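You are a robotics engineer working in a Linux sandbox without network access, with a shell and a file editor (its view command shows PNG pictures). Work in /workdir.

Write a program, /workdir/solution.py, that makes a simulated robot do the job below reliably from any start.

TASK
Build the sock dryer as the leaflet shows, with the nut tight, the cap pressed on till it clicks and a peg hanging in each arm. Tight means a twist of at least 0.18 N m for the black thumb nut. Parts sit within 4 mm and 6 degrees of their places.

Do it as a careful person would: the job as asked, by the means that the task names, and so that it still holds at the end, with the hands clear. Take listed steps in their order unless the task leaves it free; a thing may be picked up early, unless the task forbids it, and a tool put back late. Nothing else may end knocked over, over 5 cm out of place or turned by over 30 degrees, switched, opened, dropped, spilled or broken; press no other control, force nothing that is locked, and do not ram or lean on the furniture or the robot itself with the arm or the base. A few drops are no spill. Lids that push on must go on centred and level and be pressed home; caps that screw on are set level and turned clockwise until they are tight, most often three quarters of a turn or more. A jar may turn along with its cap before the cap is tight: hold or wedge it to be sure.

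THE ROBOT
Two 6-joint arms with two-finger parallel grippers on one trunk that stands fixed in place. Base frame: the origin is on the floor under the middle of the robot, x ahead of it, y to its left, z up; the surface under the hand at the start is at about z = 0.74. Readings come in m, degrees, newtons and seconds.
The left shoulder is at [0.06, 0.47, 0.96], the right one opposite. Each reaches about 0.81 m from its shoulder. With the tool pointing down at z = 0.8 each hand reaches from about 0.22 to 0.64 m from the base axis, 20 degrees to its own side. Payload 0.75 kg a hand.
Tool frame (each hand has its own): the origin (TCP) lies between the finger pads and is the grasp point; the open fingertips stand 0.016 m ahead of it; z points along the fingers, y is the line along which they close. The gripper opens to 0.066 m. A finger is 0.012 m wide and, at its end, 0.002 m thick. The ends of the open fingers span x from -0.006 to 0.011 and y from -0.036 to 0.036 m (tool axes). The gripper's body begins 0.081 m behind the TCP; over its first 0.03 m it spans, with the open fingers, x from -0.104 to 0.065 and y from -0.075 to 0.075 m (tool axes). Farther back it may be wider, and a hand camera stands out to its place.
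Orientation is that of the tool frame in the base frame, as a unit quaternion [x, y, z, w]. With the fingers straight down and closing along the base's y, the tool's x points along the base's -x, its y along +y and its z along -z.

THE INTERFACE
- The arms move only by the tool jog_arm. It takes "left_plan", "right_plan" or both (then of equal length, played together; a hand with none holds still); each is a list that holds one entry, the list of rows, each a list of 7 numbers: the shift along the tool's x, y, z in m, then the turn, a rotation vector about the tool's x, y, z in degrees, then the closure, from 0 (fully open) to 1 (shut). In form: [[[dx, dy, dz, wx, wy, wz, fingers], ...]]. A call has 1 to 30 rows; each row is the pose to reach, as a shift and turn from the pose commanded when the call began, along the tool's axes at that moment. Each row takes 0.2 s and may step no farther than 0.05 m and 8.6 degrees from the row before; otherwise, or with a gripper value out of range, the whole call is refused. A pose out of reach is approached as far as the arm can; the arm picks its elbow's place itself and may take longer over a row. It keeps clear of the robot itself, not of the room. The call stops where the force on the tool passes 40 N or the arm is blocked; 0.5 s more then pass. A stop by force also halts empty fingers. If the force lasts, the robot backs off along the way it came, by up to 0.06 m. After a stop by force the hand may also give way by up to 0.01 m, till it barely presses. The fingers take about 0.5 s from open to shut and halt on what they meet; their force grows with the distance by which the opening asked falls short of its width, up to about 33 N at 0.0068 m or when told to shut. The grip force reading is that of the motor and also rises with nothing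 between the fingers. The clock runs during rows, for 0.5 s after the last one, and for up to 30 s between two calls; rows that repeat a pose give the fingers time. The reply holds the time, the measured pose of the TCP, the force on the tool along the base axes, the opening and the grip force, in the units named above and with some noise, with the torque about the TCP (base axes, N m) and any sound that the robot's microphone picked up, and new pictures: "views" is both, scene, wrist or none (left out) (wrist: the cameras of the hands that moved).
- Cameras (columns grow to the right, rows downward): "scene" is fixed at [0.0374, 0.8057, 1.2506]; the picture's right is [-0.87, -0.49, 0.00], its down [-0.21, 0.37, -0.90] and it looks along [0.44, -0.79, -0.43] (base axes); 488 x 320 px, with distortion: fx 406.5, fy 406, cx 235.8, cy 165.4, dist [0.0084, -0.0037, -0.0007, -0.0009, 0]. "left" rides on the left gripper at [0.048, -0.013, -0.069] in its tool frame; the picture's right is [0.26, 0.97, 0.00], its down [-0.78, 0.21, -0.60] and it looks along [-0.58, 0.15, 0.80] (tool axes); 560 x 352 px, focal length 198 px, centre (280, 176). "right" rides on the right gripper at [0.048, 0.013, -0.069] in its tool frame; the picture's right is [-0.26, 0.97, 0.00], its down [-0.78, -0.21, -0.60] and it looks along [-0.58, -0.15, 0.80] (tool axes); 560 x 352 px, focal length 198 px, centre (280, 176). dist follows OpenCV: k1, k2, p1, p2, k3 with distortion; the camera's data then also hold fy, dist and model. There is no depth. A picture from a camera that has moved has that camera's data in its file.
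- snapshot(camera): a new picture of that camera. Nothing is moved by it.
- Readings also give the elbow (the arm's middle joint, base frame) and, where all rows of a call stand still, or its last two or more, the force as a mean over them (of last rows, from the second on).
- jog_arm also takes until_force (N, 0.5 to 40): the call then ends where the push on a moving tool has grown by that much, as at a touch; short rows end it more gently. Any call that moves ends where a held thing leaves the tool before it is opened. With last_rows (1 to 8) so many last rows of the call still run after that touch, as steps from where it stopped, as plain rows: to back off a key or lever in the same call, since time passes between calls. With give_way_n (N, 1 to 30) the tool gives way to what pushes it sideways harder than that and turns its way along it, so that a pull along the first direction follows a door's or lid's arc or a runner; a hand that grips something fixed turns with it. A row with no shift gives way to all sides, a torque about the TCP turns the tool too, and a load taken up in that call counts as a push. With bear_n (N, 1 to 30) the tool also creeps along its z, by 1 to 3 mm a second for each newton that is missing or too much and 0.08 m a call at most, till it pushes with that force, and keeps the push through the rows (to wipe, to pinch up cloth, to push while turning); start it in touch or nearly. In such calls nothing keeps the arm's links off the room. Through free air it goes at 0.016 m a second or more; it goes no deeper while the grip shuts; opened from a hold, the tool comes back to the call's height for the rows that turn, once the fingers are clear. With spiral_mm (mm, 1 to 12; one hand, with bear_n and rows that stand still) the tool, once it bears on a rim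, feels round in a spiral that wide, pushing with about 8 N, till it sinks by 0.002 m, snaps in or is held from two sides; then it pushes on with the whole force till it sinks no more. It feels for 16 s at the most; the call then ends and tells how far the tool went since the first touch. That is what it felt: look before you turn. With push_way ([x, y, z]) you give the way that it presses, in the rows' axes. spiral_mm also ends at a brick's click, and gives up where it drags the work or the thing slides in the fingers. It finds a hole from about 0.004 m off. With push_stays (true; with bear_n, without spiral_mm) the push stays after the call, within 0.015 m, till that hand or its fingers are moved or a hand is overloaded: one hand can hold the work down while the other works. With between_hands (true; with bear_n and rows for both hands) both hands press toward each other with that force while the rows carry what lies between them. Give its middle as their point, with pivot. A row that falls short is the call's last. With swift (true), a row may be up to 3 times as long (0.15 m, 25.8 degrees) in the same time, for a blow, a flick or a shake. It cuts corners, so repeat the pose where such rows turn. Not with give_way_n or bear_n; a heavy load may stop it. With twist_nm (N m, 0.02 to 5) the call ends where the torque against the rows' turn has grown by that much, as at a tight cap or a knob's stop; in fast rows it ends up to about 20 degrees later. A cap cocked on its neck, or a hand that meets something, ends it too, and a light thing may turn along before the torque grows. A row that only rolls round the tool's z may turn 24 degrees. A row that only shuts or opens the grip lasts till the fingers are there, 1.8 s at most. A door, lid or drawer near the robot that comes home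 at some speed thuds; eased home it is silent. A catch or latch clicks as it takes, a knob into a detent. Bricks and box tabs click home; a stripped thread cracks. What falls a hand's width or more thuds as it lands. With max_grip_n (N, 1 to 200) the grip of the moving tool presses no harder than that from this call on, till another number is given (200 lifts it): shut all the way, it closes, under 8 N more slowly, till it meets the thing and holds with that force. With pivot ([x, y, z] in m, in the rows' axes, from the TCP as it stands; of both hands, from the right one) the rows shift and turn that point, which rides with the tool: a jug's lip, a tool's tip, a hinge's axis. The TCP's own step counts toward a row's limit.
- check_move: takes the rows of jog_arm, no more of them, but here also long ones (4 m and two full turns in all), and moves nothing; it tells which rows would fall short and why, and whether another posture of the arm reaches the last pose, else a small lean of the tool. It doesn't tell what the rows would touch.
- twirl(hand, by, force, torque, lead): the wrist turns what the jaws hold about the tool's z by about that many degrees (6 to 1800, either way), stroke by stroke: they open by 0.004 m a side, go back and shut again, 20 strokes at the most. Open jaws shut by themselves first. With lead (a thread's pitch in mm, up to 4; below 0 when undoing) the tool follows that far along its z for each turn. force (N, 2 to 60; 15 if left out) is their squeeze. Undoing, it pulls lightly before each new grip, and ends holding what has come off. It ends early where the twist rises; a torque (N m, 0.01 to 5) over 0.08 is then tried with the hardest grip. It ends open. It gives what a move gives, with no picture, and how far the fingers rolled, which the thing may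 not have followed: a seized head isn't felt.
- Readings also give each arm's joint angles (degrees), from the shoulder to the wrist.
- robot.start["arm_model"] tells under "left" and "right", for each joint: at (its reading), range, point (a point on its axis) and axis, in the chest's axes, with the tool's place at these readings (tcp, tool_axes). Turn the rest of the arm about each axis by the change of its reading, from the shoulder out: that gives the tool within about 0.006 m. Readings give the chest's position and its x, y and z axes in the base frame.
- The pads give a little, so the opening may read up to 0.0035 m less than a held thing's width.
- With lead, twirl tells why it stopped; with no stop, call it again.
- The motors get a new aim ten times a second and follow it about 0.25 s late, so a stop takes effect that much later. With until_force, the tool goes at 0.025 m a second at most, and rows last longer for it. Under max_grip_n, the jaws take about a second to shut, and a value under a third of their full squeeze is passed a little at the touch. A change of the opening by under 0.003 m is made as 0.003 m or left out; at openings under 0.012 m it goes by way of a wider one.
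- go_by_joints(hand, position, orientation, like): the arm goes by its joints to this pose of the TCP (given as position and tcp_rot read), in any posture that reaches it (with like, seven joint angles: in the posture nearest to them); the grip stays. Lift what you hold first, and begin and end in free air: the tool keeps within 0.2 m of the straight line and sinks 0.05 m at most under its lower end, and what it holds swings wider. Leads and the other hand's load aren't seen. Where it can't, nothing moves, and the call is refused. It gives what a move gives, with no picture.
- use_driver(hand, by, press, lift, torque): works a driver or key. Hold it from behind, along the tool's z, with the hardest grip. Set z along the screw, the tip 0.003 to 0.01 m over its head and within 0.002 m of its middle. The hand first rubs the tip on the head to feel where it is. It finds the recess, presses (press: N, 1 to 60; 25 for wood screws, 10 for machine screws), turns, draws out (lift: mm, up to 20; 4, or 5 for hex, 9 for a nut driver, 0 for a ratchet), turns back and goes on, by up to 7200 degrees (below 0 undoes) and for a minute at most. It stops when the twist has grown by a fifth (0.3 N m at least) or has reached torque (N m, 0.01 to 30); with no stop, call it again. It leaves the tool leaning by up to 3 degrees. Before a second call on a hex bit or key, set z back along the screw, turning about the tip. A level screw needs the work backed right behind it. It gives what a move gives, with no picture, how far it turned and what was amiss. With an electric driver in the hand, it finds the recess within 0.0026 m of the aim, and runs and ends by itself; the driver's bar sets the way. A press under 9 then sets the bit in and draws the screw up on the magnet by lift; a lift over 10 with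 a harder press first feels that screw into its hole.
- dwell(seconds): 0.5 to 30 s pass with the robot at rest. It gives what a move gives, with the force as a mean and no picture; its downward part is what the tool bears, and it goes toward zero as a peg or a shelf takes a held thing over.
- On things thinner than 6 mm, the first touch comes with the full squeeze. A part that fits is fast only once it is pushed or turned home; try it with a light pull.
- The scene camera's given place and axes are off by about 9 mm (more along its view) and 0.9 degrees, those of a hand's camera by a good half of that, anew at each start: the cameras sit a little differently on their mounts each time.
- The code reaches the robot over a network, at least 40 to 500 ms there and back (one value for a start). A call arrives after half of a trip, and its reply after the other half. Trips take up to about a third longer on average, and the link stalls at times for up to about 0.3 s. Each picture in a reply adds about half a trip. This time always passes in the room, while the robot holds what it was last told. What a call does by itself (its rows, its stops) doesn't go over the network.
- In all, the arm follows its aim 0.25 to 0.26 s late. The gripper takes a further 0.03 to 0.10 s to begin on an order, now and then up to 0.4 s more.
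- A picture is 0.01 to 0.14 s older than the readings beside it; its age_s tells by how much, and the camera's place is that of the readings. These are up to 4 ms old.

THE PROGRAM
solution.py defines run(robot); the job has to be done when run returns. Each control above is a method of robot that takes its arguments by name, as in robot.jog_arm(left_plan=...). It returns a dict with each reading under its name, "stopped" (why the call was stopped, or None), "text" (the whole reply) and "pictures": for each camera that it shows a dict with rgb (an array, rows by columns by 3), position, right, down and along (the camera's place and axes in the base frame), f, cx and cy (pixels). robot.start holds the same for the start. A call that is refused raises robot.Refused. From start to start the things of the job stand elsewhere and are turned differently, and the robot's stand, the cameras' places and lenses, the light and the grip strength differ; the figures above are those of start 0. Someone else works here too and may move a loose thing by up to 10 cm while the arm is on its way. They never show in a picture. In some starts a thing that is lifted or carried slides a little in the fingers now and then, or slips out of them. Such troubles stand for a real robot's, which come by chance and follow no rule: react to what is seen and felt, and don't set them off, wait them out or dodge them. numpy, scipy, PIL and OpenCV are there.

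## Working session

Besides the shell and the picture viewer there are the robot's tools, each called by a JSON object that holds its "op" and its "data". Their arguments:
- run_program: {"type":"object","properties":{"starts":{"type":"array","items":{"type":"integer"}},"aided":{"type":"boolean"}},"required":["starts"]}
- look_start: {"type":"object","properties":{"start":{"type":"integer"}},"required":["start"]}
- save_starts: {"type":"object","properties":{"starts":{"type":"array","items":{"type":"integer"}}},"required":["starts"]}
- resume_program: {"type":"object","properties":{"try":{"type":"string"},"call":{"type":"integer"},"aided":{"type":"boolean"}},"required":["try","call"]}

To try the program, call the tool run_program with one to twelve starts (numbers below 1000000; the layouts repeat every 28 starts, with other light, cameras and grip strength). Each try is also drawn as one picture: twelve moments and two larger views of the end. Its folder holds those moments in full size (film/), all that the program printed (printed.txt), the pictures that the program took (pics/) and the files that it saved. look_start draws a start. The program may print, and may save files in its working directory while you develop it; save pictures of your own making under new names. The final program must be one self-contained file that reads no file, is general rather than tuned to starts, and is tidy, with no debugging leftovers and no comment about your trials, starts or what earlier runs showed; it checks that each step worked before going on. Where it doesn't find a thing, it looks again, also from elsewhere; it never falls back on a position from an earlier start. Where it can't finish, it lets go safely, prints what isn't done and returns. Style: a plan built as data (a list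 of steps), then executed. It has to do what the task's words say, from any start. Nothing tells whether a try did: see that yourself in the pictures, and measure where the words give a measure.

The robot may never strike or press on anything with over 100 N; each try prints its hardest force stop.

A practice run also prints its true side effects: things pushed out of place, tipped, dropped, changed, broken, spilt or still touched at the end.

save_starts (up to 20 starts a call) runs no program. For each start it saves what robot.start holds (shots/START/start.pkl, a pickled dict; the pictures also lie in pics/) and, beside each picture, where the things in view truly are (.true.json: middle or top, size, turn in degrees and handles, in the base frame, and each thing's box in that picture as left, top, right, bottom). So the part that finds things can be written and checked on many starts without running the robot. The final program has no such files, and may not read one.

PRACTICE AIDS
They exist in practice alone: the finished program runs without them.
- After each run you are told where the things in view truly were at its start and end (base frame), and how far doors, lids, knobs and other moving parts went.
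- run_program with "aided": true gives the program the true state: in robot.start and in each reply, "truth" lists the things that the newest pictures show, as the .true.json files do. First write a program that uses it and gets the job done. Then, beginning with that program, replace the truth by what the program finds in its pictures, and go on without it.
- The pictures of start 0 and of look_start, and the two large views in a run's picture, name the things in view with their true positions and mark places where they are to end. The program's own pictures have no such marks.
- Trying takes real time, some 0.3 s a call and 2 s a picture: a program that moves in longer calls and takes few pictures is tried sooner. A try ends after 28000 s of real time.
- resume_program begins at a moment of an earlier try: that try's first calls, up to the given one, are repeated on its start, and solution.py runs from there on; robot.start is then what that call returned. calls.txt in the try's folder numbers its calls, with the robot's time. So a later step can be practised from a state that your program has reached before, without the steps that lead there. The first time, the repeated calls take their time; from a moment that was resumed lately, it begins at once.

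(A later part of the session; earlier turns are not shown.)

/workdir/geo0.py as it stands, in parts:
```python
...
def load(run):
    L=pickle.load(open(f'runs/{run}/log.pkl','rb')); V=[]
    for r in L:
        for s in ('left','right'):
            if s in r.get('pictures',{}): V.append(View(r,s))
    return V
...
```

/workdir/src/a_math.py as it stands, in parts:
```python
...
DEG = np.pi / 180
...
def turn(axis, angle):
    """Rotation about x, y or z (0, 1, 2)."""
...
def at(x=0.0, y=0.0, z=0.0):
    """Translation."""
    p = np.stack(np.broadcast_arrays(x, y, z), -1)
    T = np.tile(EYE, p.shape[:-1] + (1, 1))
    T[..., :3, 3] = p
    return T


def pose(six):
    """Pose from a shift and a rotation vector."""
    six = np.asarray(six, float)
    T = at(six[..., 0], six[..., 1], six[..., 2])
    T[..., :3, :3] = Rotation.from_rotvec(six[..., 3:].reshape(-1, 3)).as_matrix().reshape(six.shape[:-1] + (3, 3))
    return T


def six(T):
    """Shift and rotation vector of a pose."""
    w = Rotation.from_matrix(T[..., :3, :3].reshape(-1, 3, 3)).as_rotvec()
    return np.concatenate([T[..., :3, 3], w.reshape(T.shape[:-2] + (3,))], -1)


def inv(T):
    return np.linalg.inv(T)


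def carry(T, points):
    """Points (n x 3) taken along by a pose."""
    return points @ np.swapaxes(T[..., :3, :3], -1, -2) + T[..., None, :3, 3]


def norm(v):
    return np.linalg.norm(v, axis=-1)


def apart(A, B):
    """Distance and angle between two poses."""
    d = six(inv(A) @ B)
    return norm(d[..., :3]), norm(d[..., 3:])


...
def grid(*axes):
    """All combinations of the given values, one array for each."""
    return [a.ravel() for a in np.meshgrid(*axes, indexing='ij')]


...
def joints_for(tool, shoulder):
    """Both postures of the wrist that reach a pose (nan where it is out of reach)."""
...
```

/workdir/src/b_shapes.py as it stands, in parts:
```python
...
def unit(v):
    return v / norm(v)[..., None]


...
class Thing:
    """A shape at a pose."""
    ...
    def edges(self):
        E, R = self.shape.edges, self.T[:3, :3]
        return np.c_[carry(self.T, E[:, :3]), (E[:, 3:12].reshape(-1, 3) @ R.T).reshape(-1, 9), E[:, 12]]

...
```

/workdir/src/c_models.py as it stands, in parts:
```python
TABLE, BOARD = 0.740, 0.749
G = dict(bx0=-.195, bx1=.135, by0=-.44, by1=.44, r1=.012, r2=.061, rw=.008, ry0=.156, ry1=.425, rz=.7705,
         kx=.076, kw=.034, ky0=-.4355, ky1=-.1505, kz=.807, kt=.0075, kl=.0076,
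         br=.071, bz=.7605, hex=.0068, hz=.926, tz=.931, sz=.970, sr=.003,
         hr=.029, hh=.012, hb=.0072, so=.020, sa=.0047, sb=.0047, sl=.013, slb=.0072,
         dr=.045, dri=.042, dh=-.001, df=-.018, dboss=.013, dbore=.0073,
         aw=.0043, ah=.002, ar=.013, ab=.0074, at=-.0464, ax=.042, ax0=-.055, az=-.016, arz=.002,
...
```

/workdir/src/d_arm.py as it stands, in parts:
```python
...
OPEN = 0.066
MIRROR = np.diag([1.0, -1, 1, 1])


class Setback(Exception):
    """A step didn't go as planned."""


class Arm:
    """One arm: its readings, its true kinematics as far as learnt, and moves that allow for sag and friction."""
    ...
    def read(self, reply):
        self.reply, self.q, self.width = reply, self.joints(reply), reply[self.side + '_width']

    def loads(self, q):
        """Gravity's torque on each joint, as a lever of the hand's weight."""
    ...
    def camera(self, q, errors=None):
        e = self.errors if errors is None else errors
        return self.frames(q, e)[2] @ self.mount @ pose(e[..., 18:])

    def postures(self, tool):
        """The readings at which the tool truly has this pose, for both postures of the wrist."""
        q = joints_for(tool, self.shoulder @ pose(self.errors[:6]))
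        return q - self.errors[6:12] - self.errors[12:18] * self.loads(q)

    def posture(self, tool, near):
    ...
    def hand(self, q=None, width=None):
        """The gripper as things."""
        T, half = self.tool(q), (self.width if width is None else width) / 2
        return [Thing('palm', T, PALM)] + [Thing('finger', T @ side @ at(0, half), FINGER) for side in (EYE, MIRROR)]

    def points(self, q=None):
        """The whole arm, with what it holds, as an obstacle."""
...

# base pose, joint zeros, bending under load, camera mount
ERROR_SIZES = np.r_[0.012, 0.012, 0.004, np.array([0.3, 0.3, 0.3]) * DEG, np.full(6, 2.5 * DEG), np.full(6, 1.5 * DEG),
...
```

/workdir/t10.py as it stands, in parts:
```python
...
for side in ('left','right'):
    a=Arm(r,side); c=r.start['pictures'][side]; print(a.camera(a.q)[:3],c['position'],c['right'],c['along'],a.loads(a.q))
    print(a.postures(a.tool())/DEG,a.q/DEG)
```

```bash
cd /workdir; python3 - <<'E'
s=open('src/d_arm.py').read()
i=s.index('# base pose, joint zeros')
s=s[:i].rstrip()+'\n'
s=s.replace('''MIRROR = np.diag([1.0, -1, 1, 1])
''','''MIRROR = np.diag([1.0, -1, 1, 1])
SAG = np.array([0, 1.16, 1.03, 3, 1, 0]) * DEG
FRICTION = np.array([0.12, 0.275, 0.34, 0.15, 0.15, 0.15]) * DEG
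FRICTION_PER_LOAD = np.array([0, 0.5, 0, 0, 1, 0]) * DEG
# How far an arm may be from its drawing: base pose, joint zeros, bending under load, camera mount.
ERROR_SIZES = np.r_[0.02, 0.02, 0.004, np.array([0.3, 0.3, 2]) * DEG, np.full(6, 2.5 * DEG), np.full(6, 1.5 * DEG),
                    0.003, 0.003, 0.006, np.full(3, 0.5 * DEG)]
''')
s=s.replace('''        q = joints_for(tool, self.shoulder @ pose(self.errors[:6]))
        return q - self.errors[6:12] - self.errors[12:18] * self.loads(q)
''','''        q = joints_for(tool, self.shoulder @ pose(self.errors[:6])) - self.errors[6:12]
        return q - self.errors[12:18] * self.loads(q - self.errors[12:18] * self.loads(q))
''')
s=s.replace('''    def postures(self, tool):''','''    def learn(self):
        """Fits the arm's errors to the camera poses that the pictures have shown."""
        q, seen, weights = map(np.array, zip(*self.sightings))
        trials = np.r_[np.zeros((1, len(self.errors))), np.eye(len(self.errors)) * 1e-5][:, None]
        for _ in range(4):
            miss = six(inv(self.camera(q, self.errors + trials)) @ seen)
            J = np.moveaxis(miss[0] - miss[1:], 0, -1) / 1e-5
            surprise = np.einsum('ni,nij,nj->n', miss[0], weights, miss[0])
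            JW = np.swapaxes(J, 1, 2) @ weights / (1 + surprise / max(12, 2 * np.median(surprise)))[:, None, None]
            self.errors = self.errors + np.linalg.solve((JW @ J).sum(0) + np.diag(ERROR_SIZES ** -2),
                                                        (JW @ miss[0][..., None]).sum(0)[:, 0] - self.errors / ERROR_SIZES ** 2)

    def postures(self, tool):''')
open('src/d_arm.py','w').write(s)
E
cat > src/e_vision.py <<'E'


# ---------------------------------------------------------------- pictures

CAMERA_PLAY = np.r_[np.full(3, 0.001), np.full(3, 0.25 * DEG)]


def hidden(points, eye, things, margin):
    """Which points the things, grown by the margin, hide from the eye."""
    solids, balls = np.concatenate([t.solids() for t in things]), np.concatenate([t.balls() for t in things])
    rays, centres = points - eye, balls[:, :3] - eye
    reach = unit(rays) @ centres.T
    i, j = np.nonzero((norm(centres) ** 2 - reach ** 2 < (balls[:, 3] + 0.003) ** 2) & (reach - balls[:, 3] < norm(rays)[:, None]))
    at_eye = (solids[..., :3] @ eye + solids[..., 3] - margin)[j]
    rise = (solids[j, :, :3] @ rays[i, :, None])[..., 0]
    crossing = -at_eye / np.where(abs(rise) < 1e-9, 1e-9, rise)
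    cut = np.where(rise <= -1e-9, crossing, 0).max(1) < np.where(rise > -1e-9, crossing, 1).min(1)
    return np.bincount(i[cut], minlength=len(points)) > 0


def ramp(x, zero, one):
    return np.clip((x - zero) / (one - zero), 0, 1)


class Picture:
    """A hand camera's picture, with its pose as best known."""

    def __init__(self, arm, reply, other):
        data = reply['pictures'][arm.side]
        self.arm, self.q, self.width, self.rgb = arm, arm.q, arm.width, data['rgb']
        self.other, self.other_q, self.other_width = other, other.q, other.width
        self.f, self.centre = data['f'], np.array([data['cx'], data['cy']]) - 0.5
        self.size = np.array(self.rgb.shape[1::-1])
        self.tones = cv2.GaussianBlur(16 * np.sqrt(self.rgb.astype(np.float32) + 10), (0, 0), 0.6)
        self.maps = {}
        self.reset()

    def reset(self):
        self.T = self.guess = self.arm.camera(self.q)

    def tool(self):
        return self.T @ inv(self.guess) @ self.arm.tool(self.q)

    def project(self, points, T=None):
        X = carry(inv(self.T if T is None else T), points)
        return X[..., :2] / np.maximum(X[..., 2:], 1e-3) * self.f + self.centre, X[..., 2]

    def rays(self, pixels):
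        return np.c_[(pixels - self.centre) / self.f, np.ones(len(pixels))] @ self.T[:3, :3].T

    def shows(self, points, things=()):
        """Which points lie in the picture with nothing in front of them."""
        uv, depth = self.project(points)
        seen = (depth > 0.02) & (uv > 3).all(1) & (uv < self.size - 4).all(1)
        slip = self.T @ inv(self.arm.camera(self.q))
        fingers = [Thing(t.kind, slip @ t.T, t.shape) for t in self.arm.hand(self.q, self.width)[1:]]
        for blinds, margin in ((fingers, 0.0012), (self.other.hand(self.other_q, self.other_width), 0.002), (things, -4e-4)):
            if blinds:
                seen[seen] = ~hidden(points[seen], self.T[:3, 3], blinds, margin)
        return seen

    def outline(self, thing, things):
        """The thing's edge samples in view, some pixels apart (in its own frame)."""
        E, view = thing.shape.edges, carry(inv(thing.T), self.T[None, :3, 3])[0] - thing.shape.edges[:, :3]
        first, second = (view * E[:, 6:9]).sum(1) > 0, (view * E[:, 9:12]).sum(1) > 0
        E = E[np.where(E[:, 12] > 0, first != second, first | second)]
        uv, across = self.across(E, thing.T)
        cells = np.c_[uv / 3, np.arctan2(*across.T) % np.pi].astype(int) @ [4, 8192, 1]
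        E = E[np.unique(cells, return_index=True)[1]]
        return E[self.shows(carry(thing.T, E[:, :3]), things)]

    def across(self, E, T):
        """Pixels of edge samples, and the direction across each edge."""
        uv = self.project(carry(T, E[:, :3]))[0]
        way = self.project(carry(T, E[:, :3] + 1e-4 * E[:, 3:6]))[0] - uv
        return uv, unit(way[:, ::-1] * [-1, 1] + 1e-12)

    def edge_offsets(self, uv, across, width):
        """How far across each sample the nearest clear edge lies, and how clear it is."""
        steps = np.arange(-int(5 * width) - 3, int(5 * width) + 4) / 2
        line = uv[:, None] + steps[:, None] * across[:, None]
        tones = sum(cv2.remap(self.tones, (line + k * across[:, None, ::-1] * [-1, 1]).astype(np.float32), None, cv2.INTER_CUBIC,
                              borderMode=cv2.BORDER_REPLICATE) for k in (-1, 0, 1)) / 3
        slope = norm(tones[:, 2:] - tones[:, :-2])
        before, peak, after, steps = slope[:, :-2], slope[:, 1:-1], slope[:, 2:], steps[2:-2]
        merit = ((peak >= after) & (peak > before)) * np.minimum(peak, 30) * np.exp(-steps ** 2 / (2 * width ** 2))
        best = np.arange(len(uv)), merit.argmax(1)
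        fine = 0.25 * (before - after)[best] / np.minimum((before - 2 * peak + after)[best], -1e-6)
        return steps[best[1]] + np.clip(fine, -0.25, 0.25), ramp(peak[best], 4, 16) * (merit[best] > 0)

    def colour(self, name):
        """How much each pixel looks like a colour."""
        if name not in self.maps:
            r, g, b = np.moveaxis(cv2.GaussianBlur(self.rgb.astype(np.float32), (0, 0), 0.7), -1, 0)
            total = r + g + b + 30
            self.maps[name] = COLOURS[name](total / 3 - 10, (r - b) / total, (2 * g - r - b) / total)
        return self.maps[name]

    def lookup(self, image, uv):
        flat = np.clip(uv + 0.5, 0, self.size - 1).astype(np.int32) @ np.array([1, self.size[0]], np.int32)
        return image.ravel()[flat]


# From brightness, warmth (red over blue) and greenness.
COLOURS = {
    'wood': lambda light, warm, green: ramp(warm, 0.06, 0.13),
}


def fit(pictures, things, free=None, widths=(2.5, 1.5, 1, 1), play=CAMERA_PLAY):
    """Moves the cameras (by their play) and the free things (by their spreads) till the things' edges meet the pictures'.

    Gives each thing's share of edge samples that found an edge, and their number."""
    free = free or {}
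    bodies = [*free, *pictures]
    origins = [thing.T for thing in free] + [picture.guess for picture in pictures]
    stiffness = np.concatenate([*free.values(), *[play] * len(pictures)]) ** -2.0
    outlines = [[(thing, E) for thing in things for E in [picture.outline(thing, things)] if len(E)] for picture in pictures]
    for width in widths:
        H = np.diag(stiffness)
        pull = -stiffness * six(inv(np.array(origins)) @ np.array([body.T for body in bodies])).ravel()
        found = {thing: np.zeros(2) for thing in things}
        for picture, parts in zip(pictures, outlines):
            picture.firmness = np.zeros((6, 6))
            for thing, E in parts:
                uv, across = picture.across(E, thing.T)
                offset, clear = picture.edge_offsets(uv, across, width)
                to_camera = inv(picture.T) @ thing.T
                X = carry(to_camera, E[:, :3])
                scale = picture.f / np.maximum(X[:, 2], 0.02)
                slope = np.c_[across, -(across * X[:, :2]).sum(1) / X[:, 2]] * scale[:, None]
                blur = 0.5 ** 2 + (2e-4 * scale) ** 2
                weight = clear / blur / (1 + offset ** 2 / (blur * width ** 2)) ** 2
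                J, index = np.c_[-slope, np.cross(slope, X)], 6 * bodies.index(picture) + np.arange(6)
                if thing in free:
                    slope = slope @ to_camera[:3, :3]
                    J, index = np.c_[J, slope, np.cross(E[:, :3], slope)], np.r_[index, 6 * bodies.index(thing) + np.arange(6)]
                else:
                    picture.firmness += J.T * weight @ J
                H[np.ix_(index, index)] += J.T * weight @ J
                pull[index] += J.T @ (weight * offset)
                found[thing] += ((abs(offset) < 1.5 * np.sqrt(blur)) & (clear > 0.2)).sum(), len(E)
        for body, step in zip(bodies, np.linalg.solve(H, pull).reshape(-1, 6)):
            body.T = body.T @ pose(step)
    return {thing: (hits / max(count, 1), count) for thing, (hits, count) in found.items()}


def calibrate(pictures):
    """Lets the arms learn from pictures whose poses were fitted."""
    for picture in pictures:
        weight = picture.firmness @ inv(np.eye(6) + (0.5 * CAMERA_PLAY[:, None]) ** 2 * picture.firmness)
        picture.arm.sightings.append((picture.q, picture.T, weight))
    for arm in {picture.arm for picture in pictures}:
        arm.learn()


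def board_marks():
    """Points on and around the board, and whether each shows wood (1) or not (-1)."""
    x, y = grid(np.arange(-0.225, 0.2, 0.015), np.arange(-0.51, 0.52, 0.015))
    inside = np.minimum(np.minimum(x - G['bx0'], G['bx1'] - x), np.minimum(0.44 - abs(y), np.hypot(x, y) - G['br']))
    keep = (abs(inside) > 0.002) & (abs(inside) < 0.06) & ((x < 0.05) | (y > -0.12))
    return np.c_[x, y, np.full(len(x), BOARD)][keep], np.sign(inside[keep])


def wood_match(picture, layouts, cameras):
    """How well the wood in a picture matches the board, for many poses of the board or of the camera."""
    marks, signs = board_marks()
    if 'board' not in picture.maps:
        pixels = np.c_[tuple(grid(*[np.arange(0, n, 4) for n in picture.size[::-1]]))][:, ::-1]
        clear = picture.shows(picture.T[:3, 3] + 0.3 * picture.rays(pixels + 1.5)).reshape(-1, picture.size[0] // 4)
        picture.maps['board'] = (2 * picture.colour('wood') - 1) * cv2.resize(cv2.erode(clear.astype(np.uint8), None, borderValue=0), picture.size)
    uv, depth = picture.project(marks, inv(layouts) @ cameras)
    return (picture.lookup(picture.maps['board'], uv) * (depth > 0)) @ signs


def find_board(pictures):
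    """The pose of the board (its origin under the mast); the arms learn their errors from it."""
    x, y, yaw = grid(np.arange(0.3, 0.7, 0.02), np.arange(-0.26, 0.2, 0.02), np.arange(-16, 17, 4) * DEG)
    layouts = at(x, y) @ turn(2, yaw)
    layout = layouts[np.argmax(sum(wood_match(picture, layouts, picture.T) for picture in pictures))]
    things = [Thing('board', layout), Thing('mast', layout)]
    for span, slack, widths in ((9, 15, (5, 4, 3, 2, 1.5, 1)), (3, 8, (3, 2, 1.5, 1)), (0, 4, (2, 1.5, 1))):
        for picture in pictures:
            picture.reset()
            for step in span * DEG * np.array([1 / 4, 1 / 12]) if span else ():
                tilts = np.array(grid(*[np.arange(-4, 5) * step] * 3)).T
                cameras = picture.T @ pose(np.c_[0 * tilts, tilts])
                picture.T = cameras[np.argmax(wood_match(picture, layout, cameras) - norm(tilts) / DEG * 0.3)]
            picture.match = fit([picture], things, widths=widths, play=slack * CAMERA_PLAY)[things[0]][0]
            picture.arm.sightings.clear()
        calibrate(pictures)
    return layout
E
cat > off.py <<'E'
import glob,pickle,time,sys,json
for f in sorted(glob.glob('src/[a-h]_*.py')): exec(compile(open(f).read(),f,'exec'))
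np.set_printoptions(precision=3,suppress=True,linewidth=220)
class Fake:
    Refused=KeyError
    def __init__(s,st): s.start=st
def survey(run):
    L,st=pickle.load(open(f'runs/{run}/log.pkl','rb')); rb=Fake(st); A={s:Arm(rb,s) for s in ('left','right')}; P=[]; truth={}
    for r in L:
        for a in A.values(): a.read(r)
        for s in r.get('pictures',{}):
            p=Picture(A[s],r,A['left' if s=='right' else 'right']); p.tag=r['tag']; P.append(p)
        for t in r.get('truth',[]): truth[(t['name'],*[round(c/.004) for c in t['centre']])]=t
    T=[]
    for t in truth.values():
        if not any(u['name']==t['name'] and norm(np.array(u['centre'])-t['centre'])<.004 for u in T): T.append(t)
    pegs=[t['centre'] for t in T if t['name']=='hanging peg']
    return A,P,T,at(pegs[0][0]-.076,max(p[1] for p in pegs)+.175)
RUNS=sorted(f.split('/')[1] for f in glob.glob('runs/01[12]_*/log.pkl'))
def draw(p,things,sc=2,hands=False,gamma=1.):
    im=cv2.resize((255*(p.rgb[...,::-1]/255.)**gamma).astype(np.uint8),None,fx=sc,fy=sc,interpolation=cv2.INTER_CUBIC)
    def dots(P,c):
        uv,z=p.project(P)
        for u in uv[z>.005]:
            if abs(u).max()<3000: cv2.circle(im,tuple(np.round((u+.5)*sc-.5).astype(int)),1 if sc>1.9 else 0,c,-1)
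    for t in things: dots(carry(t.T,p.outline(t,things)[:,:3]),(0,255,0) if t.kind in('board','mast') else (0,0,255))
    if hands:
        for t in p.arm.hand(p.q,p.width)[1:]+p.other.hand(p.other_q,p.other_width):
            c=carry(p.T@inv(p.arm.camera(p.q))@t.T if t.T[:3,3].tolist() and norm(t.T[:3,3]-p.T[:3,3])<.11 else t.T,t.shape.corners).reshape(-1,2,4,3)
            for b in c:
                for i in range(4):
                    for u,v in ((b[0,i],b[1,i]),(b[0,i],b[0,i-1]),(b[1,i],b[1,i-1])): dots(np.linspace(u,v,40),(255,255,0))
    return im
def sheet(ims,cols,out='v/a.png'):
    ims=list(ims)+[0*ims[0]]*(-len(ims)%cols); cv2.imwrite(out,np.vstack([np.hstack(ims[i:i+cols]) for i in range(0,len(ims),cols)]))
E
cat > t12.py <<'E'
exec(open('off.py').read())
for run in RUNS:
    A,P,T,lay=survey(run); t=time.time(); H=[p for p in P if p.tag[0]=='h']
    L=find_board(H); print(run,round(time.time()-t,1),six(inv(lay)@L)[[0,1,5]],np.round([p.match for p in H],2))
    things=[Thing('board',L),Thing('mast',L)]; m=[];d=[]
    for p in P:
        if p.tag[0]=='n':
            p.reset(); m.append(fit([p],things,widths=(4,3,2,1.5,1),play=4*CAMERA_PLAY)[things[0]][0]); d.append(apart(p.T,p.guess)[0]*1000); calibrate([p])
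    print('    ',np.round(m,2),np.round(d,0))
E
python3 t12.py
```

```text
011_start0 3.3 [-0.005 -0.02   0.   ] [0.48 0.4  0.56 0.72 0.46 0.29 0.52 0.47]
     [0.57 0.66 0.8  0.42 0.49 0.54 0.42 0.62 0.36 0.66 0.56 0.88 0.33 0.38 0.77 0.32] [10.  9.  6.  7.  6.  6.  2.  9.  3. 10.  1.  8.  4. 11.  8.  3.]
011_start19 3.2 [-0.005 -0.     0.   ] [0.71 0.51 0.55 0.69 0.62 0.52 0.5  0.55]
     [0.51 0.79 0.39 0.53 0.48 0.67 0.55 0.59 0.45 0.89 0.69 0.89 0.68 0.75 0.77 0.6 ] [ 2. 10.  6.  5. 10.  3. 14.  7.  8.  6. 12.  2.  5.  6.  3.  3.]
011_start20 3.0 [ 0.015 -0.03   0.07 ] [0.55 0.31 0.22 0.44 0.2  0.19 0.2  0.16]
     [0.39 0.23 0.41 0.49 0.3  0.29 0.52 0.24 0.45 0.12 0.17 0.22 0.11 0.16 0.21] [ 9. 12.  7.  7. 14.  7.  9.  3.  6.  4.  2.  2.  3.  6.  4.]
012_start10 3.7 [ 0.005 -0.     0.   ] [0.72 0.7  0.54 0.39 0.63 0.62 0.59 0.92 0.55 0.8 ]
     [0.57 0.45 0.48 0.56 0.43 0.45 0.49 0.63 0.42 0.87 0.91 0.91 0.79 0.78 0.56 0.59] [5. 7. 9. 4. 9. 4. 6. 5. 4. 4. 3. 4. 5. 5. 2. 3.]
012_start11 3.6 [ 0.015 -0.01   0.07 ] [0.5  0.51 0.47 0.29 0.67 0.3  0.36 0.21 0.3  0.5 ]
     [0.61 0.56 0.55 0.5  0.26 0.5  0.49 0.36 0.43 0.36 0.37 0.21 0.21 0.24 0.3 ] [11.  3.  2. 14.  4.  9.  4.  3. 10.  3.  2.  4.  3.  3. 13.]
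012_start13 3.7 [ 0.005 -0.     0.   ] [0.69 0.46 0.39 0.53 0.52 0.39 0.29 0.73 0.55 0.39]
     [0.51 0.78 0.39 0.41 0.5  0.65 0.51 0.54 0.52 0.72 0.5  0.52 0.81 0.81 0.69 0.33] [ 2. 12.  9.  8.  5.  2.  8.  3.  1.  6.  3.  5.  2.  3.  3.  2.]
012_start16 3.7 [-0.005 -0.03   0.   ] [0.48 0.44 0.34 0.47 0.5  0.2  0.54 0.23 0.35 0.38]
     [0.55 0.43 0.32 0.5  0.54 0.35 0.34 0.55 0.63 0.56 0.26 0.07 0.21 0.55 0.29 0.26] [ 9.  7.  8.  5. 12.  3. 10. 11. 10.  4.  4.  1.  5. 12.  2.  2.]
012_start22 3.7 [ 0.005 -0.02   0.   ] [0.55 0.52 0.59 0.38 0.33 0.83 0.89 0.92 0.52 0.86]
     [0.56 0.48 0.52 0.36 0.29 0.54 0.42 0.58 0.32 0.6  0.71 0.85 0.75 0.81 0.82 0.56] [ 4.  7.  7. 12.  5.  7.  3.  6.  8.  8.  8.  7.  5.  5.  3.  3.]
012_start23 3.7 [0.025 0.01  0.   ] [0.52 0.12 0.48 0.37 0.45 0.76 0.64 0.86 0.54 0.86]
     [0.55 0.19 0.49 0.2  0.53 0.18 0.2  0.22 0.81 0.88 0.87 0.69 0.81 0.77 0.52] [12.  9. 12.  4.  5.  4.  5.  4.  6.  4.  2.  5.  1.  2.  3.]
012_start25 3.6 [-0.005  0.02   0.   ] [0.5  0.51 0.42 0.46 0.73 0.71 0.32 0.78 0.46 0.38]
     [0.54 0.64 0.49 0.39 0.47 0.5  0.42 0.55 0.48 0.86 0.67 0.93 0.39 0.86 0.34 0.28] [ 7.  9.  5.  3.  6.  2.  4.  3. 10. 10. 11.  5.  5.  1.  5. 11.]
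012_start26 3.7 [-0.025 -0.     0.   ] [0.46 0.48 0.65 0.58 0.39 0.33 0.52 0.32 0.33 0.47]
     [0.46 0.53 0.43 0.32 0.63 0.54 0.59 0.13 0.48 0.42 0.48 0.8  0.85 0.33 0.39] [ 8.  4.  4.  5. 10.  9.  7.  7.  4.  8.  9. 10. 22. 10. 10.]
012_start27 3.8 [-0.005 -0.02  -0.07 ] [0.54 0.59 0.55 0.55 0.72 0.47 0.3  0.19 0.45 0.44]
     [0.53 0.13 0.32 0.44 0.58 0.5  0.33 0.53 0.29 0.75 0.85 0.89 0.46 0.23 0.54 0.4 ] [ 8.  2.  4.  5.  8.  4.  9.  9.  5.  8. 10. 10.  4.  2.  3.  9.]
012_start7 3.7 [ 0.005 -0.    -0.07 ] [0.33 0.58 0.43 0.33 0.38 0.45 0.25 0.47 0.73 0.28]
     [0.56 0.56 0.56 0.3  0.41 0.42 0.16 0.41 0.28 0.65 0.5  0.81 0.81 0.47 0.39] [17.  8.  6.  2.  9. 11.  2.  9.  8.  5. 11.  3.  3.  6.  3.]
```

```bash
cd /workdir && ls && wc -l src/*.py && cat src/a_math.py src/b_shapes.py src/c_models.py
```

```text
ba0.pkl
ex6.py
ex7.py
ex_lib.py
geo0.py
kin0.py
lib1.py
model0.py
mont.py
off.py
old
pics
runs
shots
solution.py
src
start0
t10.py
t11.py
t12.py
t8.py
t9.py
tab.py
v
  102 src/a_math.py
  114 src/b_shapes.py
   73 src/c_models.py
  159 src/d_arm.py
  192 src/e_vision.py
  640 total
import cv2
import numpy as np
from scipy.spatial.transform import Rotation

DEG = np.pi / 180
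EYE = np.eye(4)


# ---------------------------------------------------------------- poses (4 x 4, or stacks of them)

def turn(axis, angle):
    """Rotation about x, y or z (0, 1, 2)."""
    angle = np.asarray(angle, float)
    T = np.tile(EYE, angle.shape + (1, 1))
    i, j = (axis + 1) % 3, (axis + 2) % 3
    T[..., i, i] = T[..., j, j] = np.cos(angle)
    T[..., j, i] = np.sin(angle)
    T[..., i, j] = -T[..., j, i]
    return T


def at(x=0.0, y=0.0, z=0.0):
    """Translation."""
    p = np.stack(np.broadcast_arrays(x, y, z), -1)
    T = np.tile(EYE, p.shape[:-1] + (1, 1))
    T[..., :3, 3] = p
    return T


def pose(six):
    """Pose from a shift and a rotation vector."""
    six = np.asarray(six, float)
    T = at(six[..., 0], six[..., 1], six[..., 2])
    T[..., :3, :3] = Rotation.from_rotvec(six[..., 3:].reshape(-1, 3)).as_matrix().reshape(six.shape[:-1] + (3, 3))
    return T


def six(T):
    """Shift and rotation vector of a pose."""
    w = Rotation.from_matrix(T[..., :3, :3].reshape(-1, 3, 3)).as_rotvec()
    return np.concatenate([T[..., :3, 3], w.reshape(T.shape[:-2] + (3,))], -1)


def inv(T):
    return np.linalg.inv(T)


def carry(T, points):
    """Points (n x 3) taken along by a pose."""
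    return points @ np.swapaxes(T[..., :3, :3], -1, -2) + T[..., None, :3, 3]


def norm(v):
    return np.linalg.norm(v, axis=-1)


def apart(A, B):
    """Distance and angle between two poses."""
    d = six(inv(A) @ B)
    return norm(d[..., :3]), norm(d[..., 3:])


def wrap(angle, period=2 * np.pi):
    return (angle + period / 2) % period - period / 2


def grid(*axes):
    """All combinations of the given values, one array for each."""
    return [a.ravel() for a in np.meshgrid(*axes, indexing='ij')]


# ---------------------------------------------------------------- kinematics

UPPER_ARM, ELBOW_OFFSET, FOREARM, WRIST = 0.3, 0.05955, 0.3, 0.1998
LOW = np.array([-175, -104, 2, -175, -105, -175]) * DEG
HIGH = np.array([175, 70, 178, 175, 122, 175]) * DEG
FLANGE = at(WRIST) @ turn(1, 90 * DEG)
DOWN = turn(1, 180 * DEG)


def links(q, shoulder):
    """Frames of upper arm, forearm and tool."""
    upper = shoulder @ turn(2, q[..., 0]) @ turn(1, q[..., 1])
    fore = upper @ at(ELBOW_OFFSET, 0, UPPER_ARM) @ turn(1, q[..., 2] - 90 * DEG)
    tool = fore @ at(FOREARM) @ turn(0, q[..., 3]) @ turn(1, q[..., 4]) @ turn(0, q[..., 5]) @ FLANGE
    return upper, fore, tool


def joints_for(tool, shoulder):
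    """Both postures of the wrist that reach a pose (nan where it is out of reach)."""
    W = inv(shoulder) @ tool @ inv(FLANGE)
    x, y, z = np.moveaxis(W[..., :3, 3], -1, 0)
    r, upper = np.hypot(x, y), np.hypot(UPPER_ARM, ELBOW_OFFSET)
    d = np.hypot(r, z)
    cosine = (upper ** 2 + d ** 2 - FOREARM ** 2) / (2 * upper * d)
    lean = np.arctan2(r, z) - np.arccos(np.where(abs(cosine) < 1, cosine, np.nan))
    pitch = np.arctan2(upper * np.cos(lean) - z, r - upper * np.sin(lean))
    waist, lift = np.arctan2(y, x), lean - np.arctan2(ELBOW_OFFSET, UPPER_ARM)
    M = turn(1, -pitch) @ turn(2, -waist) @ W
    bend = np.arccos(np.clip(M[..., 0, 0], -1, 1))
    return np.stack([np.stack([waist, lift, pitch + 90 * DEG - lift, np.arctan2(s * M[..., 1, 0], -s * M[..., 2, 0]),
                               s * bend, np.arctan2(s * M[..., 0, 1], s * M[..., 0, 2])], -1) for s in (1, -1)])


# ---------------------------------------------------------------- shapes

def ring(radius, z, corners=32, x=0.0, y=0.0, start=0.0):
    a = start + np.arange(corners) * 2 * np.pi / corners
    return np.c_[x + radius * np.cos(a), y + radius * np.sin(a), np.full(corners, z)]


def oblong(x0, x1, y0, y1, z):
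    return np.array([[x0, y0, z], [x1, y0, z], [x1, y1, z], [x0, y1, z]], float)


def unit(v):
    return v / norm(v)[..., None]


def along(a, b, step):
    """Evenly spread points between a and b."""
    count = int(norm(b - a) / step + 0.37) + 1
    return a + (b - a) * ((np.arange(count) + 0.5) / count)[:, None]


def depth_in(solids, points):
    """How far each point lies inside each convex solid (below 0: outside)."""
    planes = solids.reshape(-1, 4).astype(np.float32)
    heights = planes[:, :3] @ points.T.astype(np.float32) + planes[:, 3:]
    return -heights.reshape(solids.shape[:2] + (-1,)).max(1).T


class Shape:
    """Edge samples (point, direction, two face normals, smooth?), skin samples (point, normal) and convex solids."""

    def __init__(self, step, colour=None):
        self.step, self.colour = step, colour
        self.edges, self.skin, self.solids, self.balls, self.corners = [], [], [], [], []

    def line(self, a, b, normal, other, smooth=False):
        self.edges += [[*p, *unit(b - a), *normal, *other, smooth] for p in along(a, b, self.step)]

    def hole(self, outline, up=1):
        for a, b in zip(outline, np.roll(outline, -1, 0)):
            self.line(a, b, (0, 0, up), (0, 0, up))
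        return self

    def loft(self, low, high, rims=(True, True), sides=True, solid=True):
        """A convex body between two level outlines."""
        count, middle = len(low), (low + high) / 2
        out = unit(np.cross(np.roll(middle, -1, 0) - middle, high - low))
        for i in range(count):
            j = (i + 1) % count
            for outline, up, drawn in zip((low, high), (-1, 1), rims):
                if drawn:
                    self.line(outline[i], outline[j], (0, 0, up), out[i])
            if sides:
                self.line(low[i], high[i], out[i - 1], out[i], count >= 12)
            for a, b in zip(along(low[i], high[i], 0.005), along(low[j], low[j] + high[i] - low[i], 0.005)):
                if count < 16 or i % 2:
                    self.skin += [[*p, *out[i]] for p in along(a, b, 0.005)]
        if solid:
            few = slice(None, None, max(1, count // 8))
            normals = np.r_[out[few], [[0, 0, -1], [0, 0, 1]]]
            planes = np.c_[normals, -(normals * np.r_[low[few], low[:1], high[:1]]).sum(1)]
            planes[:-2, 3] += 0.05 * norm(low[0] - low.mean(0)) * (count >= 16)
            self.solids.append(planes[np.arange(14) % len(planes)])
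            self.corners += [*low[few], *high[few]]
            self.balls.append([*middle.mean(0), norm(np.r_[low, high] - middle.mean(0)).max()])
            for outline, up in ((low, -1), (high, 1)):
                x, y = grid(*[along(outline[:, k].min()[None], outline[:, k].max()[None], 0.005)[:, 0] for k in (0, 1)])
                face = np.c_[x, y, np.full(len(x), outline[0, 2])]
                self.skin += [[*p, 0, 0, up] for p in face[depth_in(self.solids[-1][None], face)[:, 0] > -1e-4]]
        return self

    def box(self, x0, x1, y0, y1, z0, z1, **options):
        return self.loft(oblong(x0, x1, y0, y1, z0), oblong(x0, x1, y0, y1, z1), **options)

    def post(self, radius, z0, z1, corners=32, x=0.0, **options):
        return self.loft(ring(radius, z0, corners, x), ring(radius, z1, corners, x), **options)

    def done(self, bores=()):
        """Drops the samples that lie inside the body or over a bore (x, radius)."""
        for name in ('edges', 'skin', 'solids', 'balls', 'corners'):
            setattr(self, name, np.array(getattr(self, name), float))
        points, split = self.edges[:, :3], 4e-4 * (self.edges[:, 6:9] - self.edges[:, 9:12])
        buried = np.maximum(depth_in(self.solids, points + split), depth_in(self.solids, points - split)).max(1)
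        self.edges = self.edges[(buried < 1e-4) | (self.edges[:, 12] > 0)]
        keep = depth_in(self.solids, self.skin[:, :3] + 5e-4 * self.skin[:, 3:]).max(1) < 0
        for x, radius in bores:
            keep &= np.hypot(self.skin[:, 0] - x, self.skin[:, 1]) > radius
        self.skin = self.skin[keep]
        return self


class Thing:
    """A shape at a pose."""

    def __init__(self, kind, T, shape=None):
        self.kind, self.T, self.shape = kind, T, shape or SHAPES[kind]

    def edges(self):
        E, R = self.shape.edges, self.T[:3, :3]
        return np.c_[carry(self.T, E[:, :3]), (E[:, 3:12].reshape(-1, 3) @ R.T).reshape(-1, 9), E[:, 12]]

    def skin(self):
        return np.c_[carry(self.T, self.shape.skin[:, :3]), self.shape.skin[:, 3:] @ self.T[:3, :3].T]

    def points(self):
        return carry(self.T, np.r_[self.shape.skin[:, :3], self.shape.corners])

    def solids(self):
        return self.shape.solids @ inv(self.T)

    def balls(self):
        return np.c_[carry(self.T, self.shape.balls[:, :3]), self.shape.balls[:, 3]]


TABLE, BOARD = 0.740, 0.749
G = dict(bx0=-.195, bx1=.135, by0=-.44, by1=.44, r1=.012, r2=.061, rw=.008, ry0=.156, ry1=.425, rz=.7705,
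         kx=.076, kw=.034, ky0=-.4355, ky1=-.1505, kz=.807, kt=.0075, kl=.0076,
         br=.071, bz=.7605, hex=.0068, hz=.926, tz=.931, sz=.970, sr=.003,
         hr=.029, hh=.012, hb=.0072, so=.020, sa=.0047, sb=.0047, sl=.013, slb=.0072,
         dr=.045, dri=.042, dh=-.001, df=-.018, dboss=.013, dbore=.0073,
         aw=.0043, ah=.002, ar=.013, ab=.0074, at=-.0464, ax=.042, ax0=-.055, az=-.016, arz=.002,
         cr=.027, ch=.0045, cb=.0045, nr=.016, nz=-.003, nc=.009, nb=.004,
         pr=.0115, pz=.018, pt=.029, pa=.0055, pb=.004, kr=.009, kz1=.004, kz2=.010, kr2=.005)


def make_shapes(g):
    g = type('g', (), g)
    board = Shape(0.008, 'wood').box(g.bx0, g.bx1, g.by0, g.by1, TABLE, BOARD, rims=(False, True), sides=False)
    board.skin = []
    for x in (g.r1, g.r2):
        board.box(x - g.rw / 2, x + g.rw / 2, g.ry0, g.ry1, BOARD, g.rz, rims=(False, True))
    x0, x1 = g.kx - g.kw / 2, g.kx + g.kw / 2
    board.box(x0, x1, g.ky0, g.ky1, g.kz - g.kt, g.kz)
    for y in (g.ky0, g.ky1 - g.kl):
        board.box(x0, x1, y, y + g.kl, BOARD, g.kz - g.kt, rims=(False, False))

    mast = Shape(0.004).post(g.br, BOARD, g.bz, 64, rims=(False, True))
    mast.post(g.hex, g.bz, g.hz, 6, rims=(False, False))
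    mast.loft(ring(g.hex, g.hz, 6), ring(0.0035, g.tz, 6), rims=(False, False), sides=False)
    mast.post(g.sr, g.tz, g.sz, 16, rims=(False, True))

    dish = Shape(0.003, 'teal').post(g.dr, -0.021, g.dh, 64, solid=False).hole(ring(g.dri, g.dh, 64))
    dish.post(g.dr, -0.021, g.df, 64, rims=(False, False), sides=False)
    for a in np.arange(12) * 30 * DEG:
        wall = [carry(turn(2, a), oblong(0.0415, 0.0435, -0.0115, 0.0115, z)) for z in (-0.021, g.dh)]
        dish.loft(*wall, rims=(False, False), sides=False)
    dish.post(g.dboss, g.df, 0.021, rims=(False, True)).hole(ring(g.dbore, 0.021, 24))

    sleeve = Shape(0.003, 'white').post(g.sl, -0.021, 0.021).hole(ring(g.slb, 0.021, 24)).hole(ring(g.slb, -0.021, 24), -1)

    hub = Shape(0.003, 'teal').post(g.hr, -g.hh, g.hh, 48)
    hub.hole(ring(g.hb, g.hh, 6, start=30 * DEG)).hole(ring(g.hb, -g.hh, 6, start=30 * DEG), -1)
    for a in np.arange(6) * 60 * DEG:
        hub.hole(carry(turn(2, a), oblong(g.so - g.sa, g.so + g.sa, -g.sb, g.sb, g.hh)))

    arm = Shape(0.003, 'white').box(g.ax0, 0.031, -g.aw, g.aw, g.ah, 0.016).box(g.ax0, g.at, -g.aw, g.aw, g.az, g.ah)
    arm.post(g.ar, g.arz, 0.016, x=g.ax).hole(ring(g.ab, 0.016, 24, g.ax)).hole(ring(g.ab, g.arz, 24, g.ax), -1)

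    disc = Shape(0.003, 'yellow').post(g.cr, -g.ch, g.ch, 48).hole(ring(g.cb, g.ch, 16)).hole(ring(g.cb, -g.ch, 16), -1)

    nut = Shape(0.003, 'black').post(g.nr, g.nz, 0.008).post(g.nc, -0.008, g.nz, rims=(True, False))
    nut.hole(ring(g.nb, 0.008, 16))

    cap = Shape(0.003, 'teal').post(g.kr, -0.010, g.kz1, rims=(True, False))
    cap.loft(ring(g.kr, g.kz1), ring(g.kr2, g.kz2), rims=(False, True))

    peg = Shape(0.003, 'pink').post(g.pr, g.pz, g.pt).box(-g.pa, g.pa, -g.pb, g.pb, -0.030, g.pz, rims=(True, False))

    return dict(board=board.done(), mast=mast.done(), dish=dish.done([(0, 0.008)]), sleeve=sleeve.done([(0, 0.008)]),
                hub=hub.done([(0, 0.008)]), arm=arm.done([(0.042, 0.008)]), disc=disc.done([(0, 0.005)]),
                nut=nut.done([(0, 0.005)]), cap=cap.done(), peg=peg.done())


def make_hand():
    """One finger (its inner face at y = 0) and the gripper's body, in the tool frame."""
    tip, waist = oblong(-0.001, 0.011, 0, 0.002, 0.016), oblong(-0.013, 0.025, 0.004, 0.021, -0.04)
    bulge, root = oblong(-0.016, 0.034, 0.004, 0.026, -0.05), oblong(-0.018, 0.034, 0.005, 0.027, -0.063)
    finger = Shape(0.02).loft(waist, tip).loft(bulge, waist).loft(root, bulge).box(-0.018, 0.025, 0.005, 0.027, -0.081, -0.063)
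    body = Shape(0.02).box(-0.026, 0.03, -0.075, 0.075, -0.124, -0.081).box(-0.032, 0.032, -0.032, 0.032, -0.225, -0.124)
    body.box(-0.104, -0.026, -0.024, 0.024, -0.14, -0.094).box(0.03, 0.065, -0.025, 0.025, -0.09, -0.064)
    return finger.done(), body.done()


SHAPES = make_shapes(G)
FINGER, PALM = make_hand()
```

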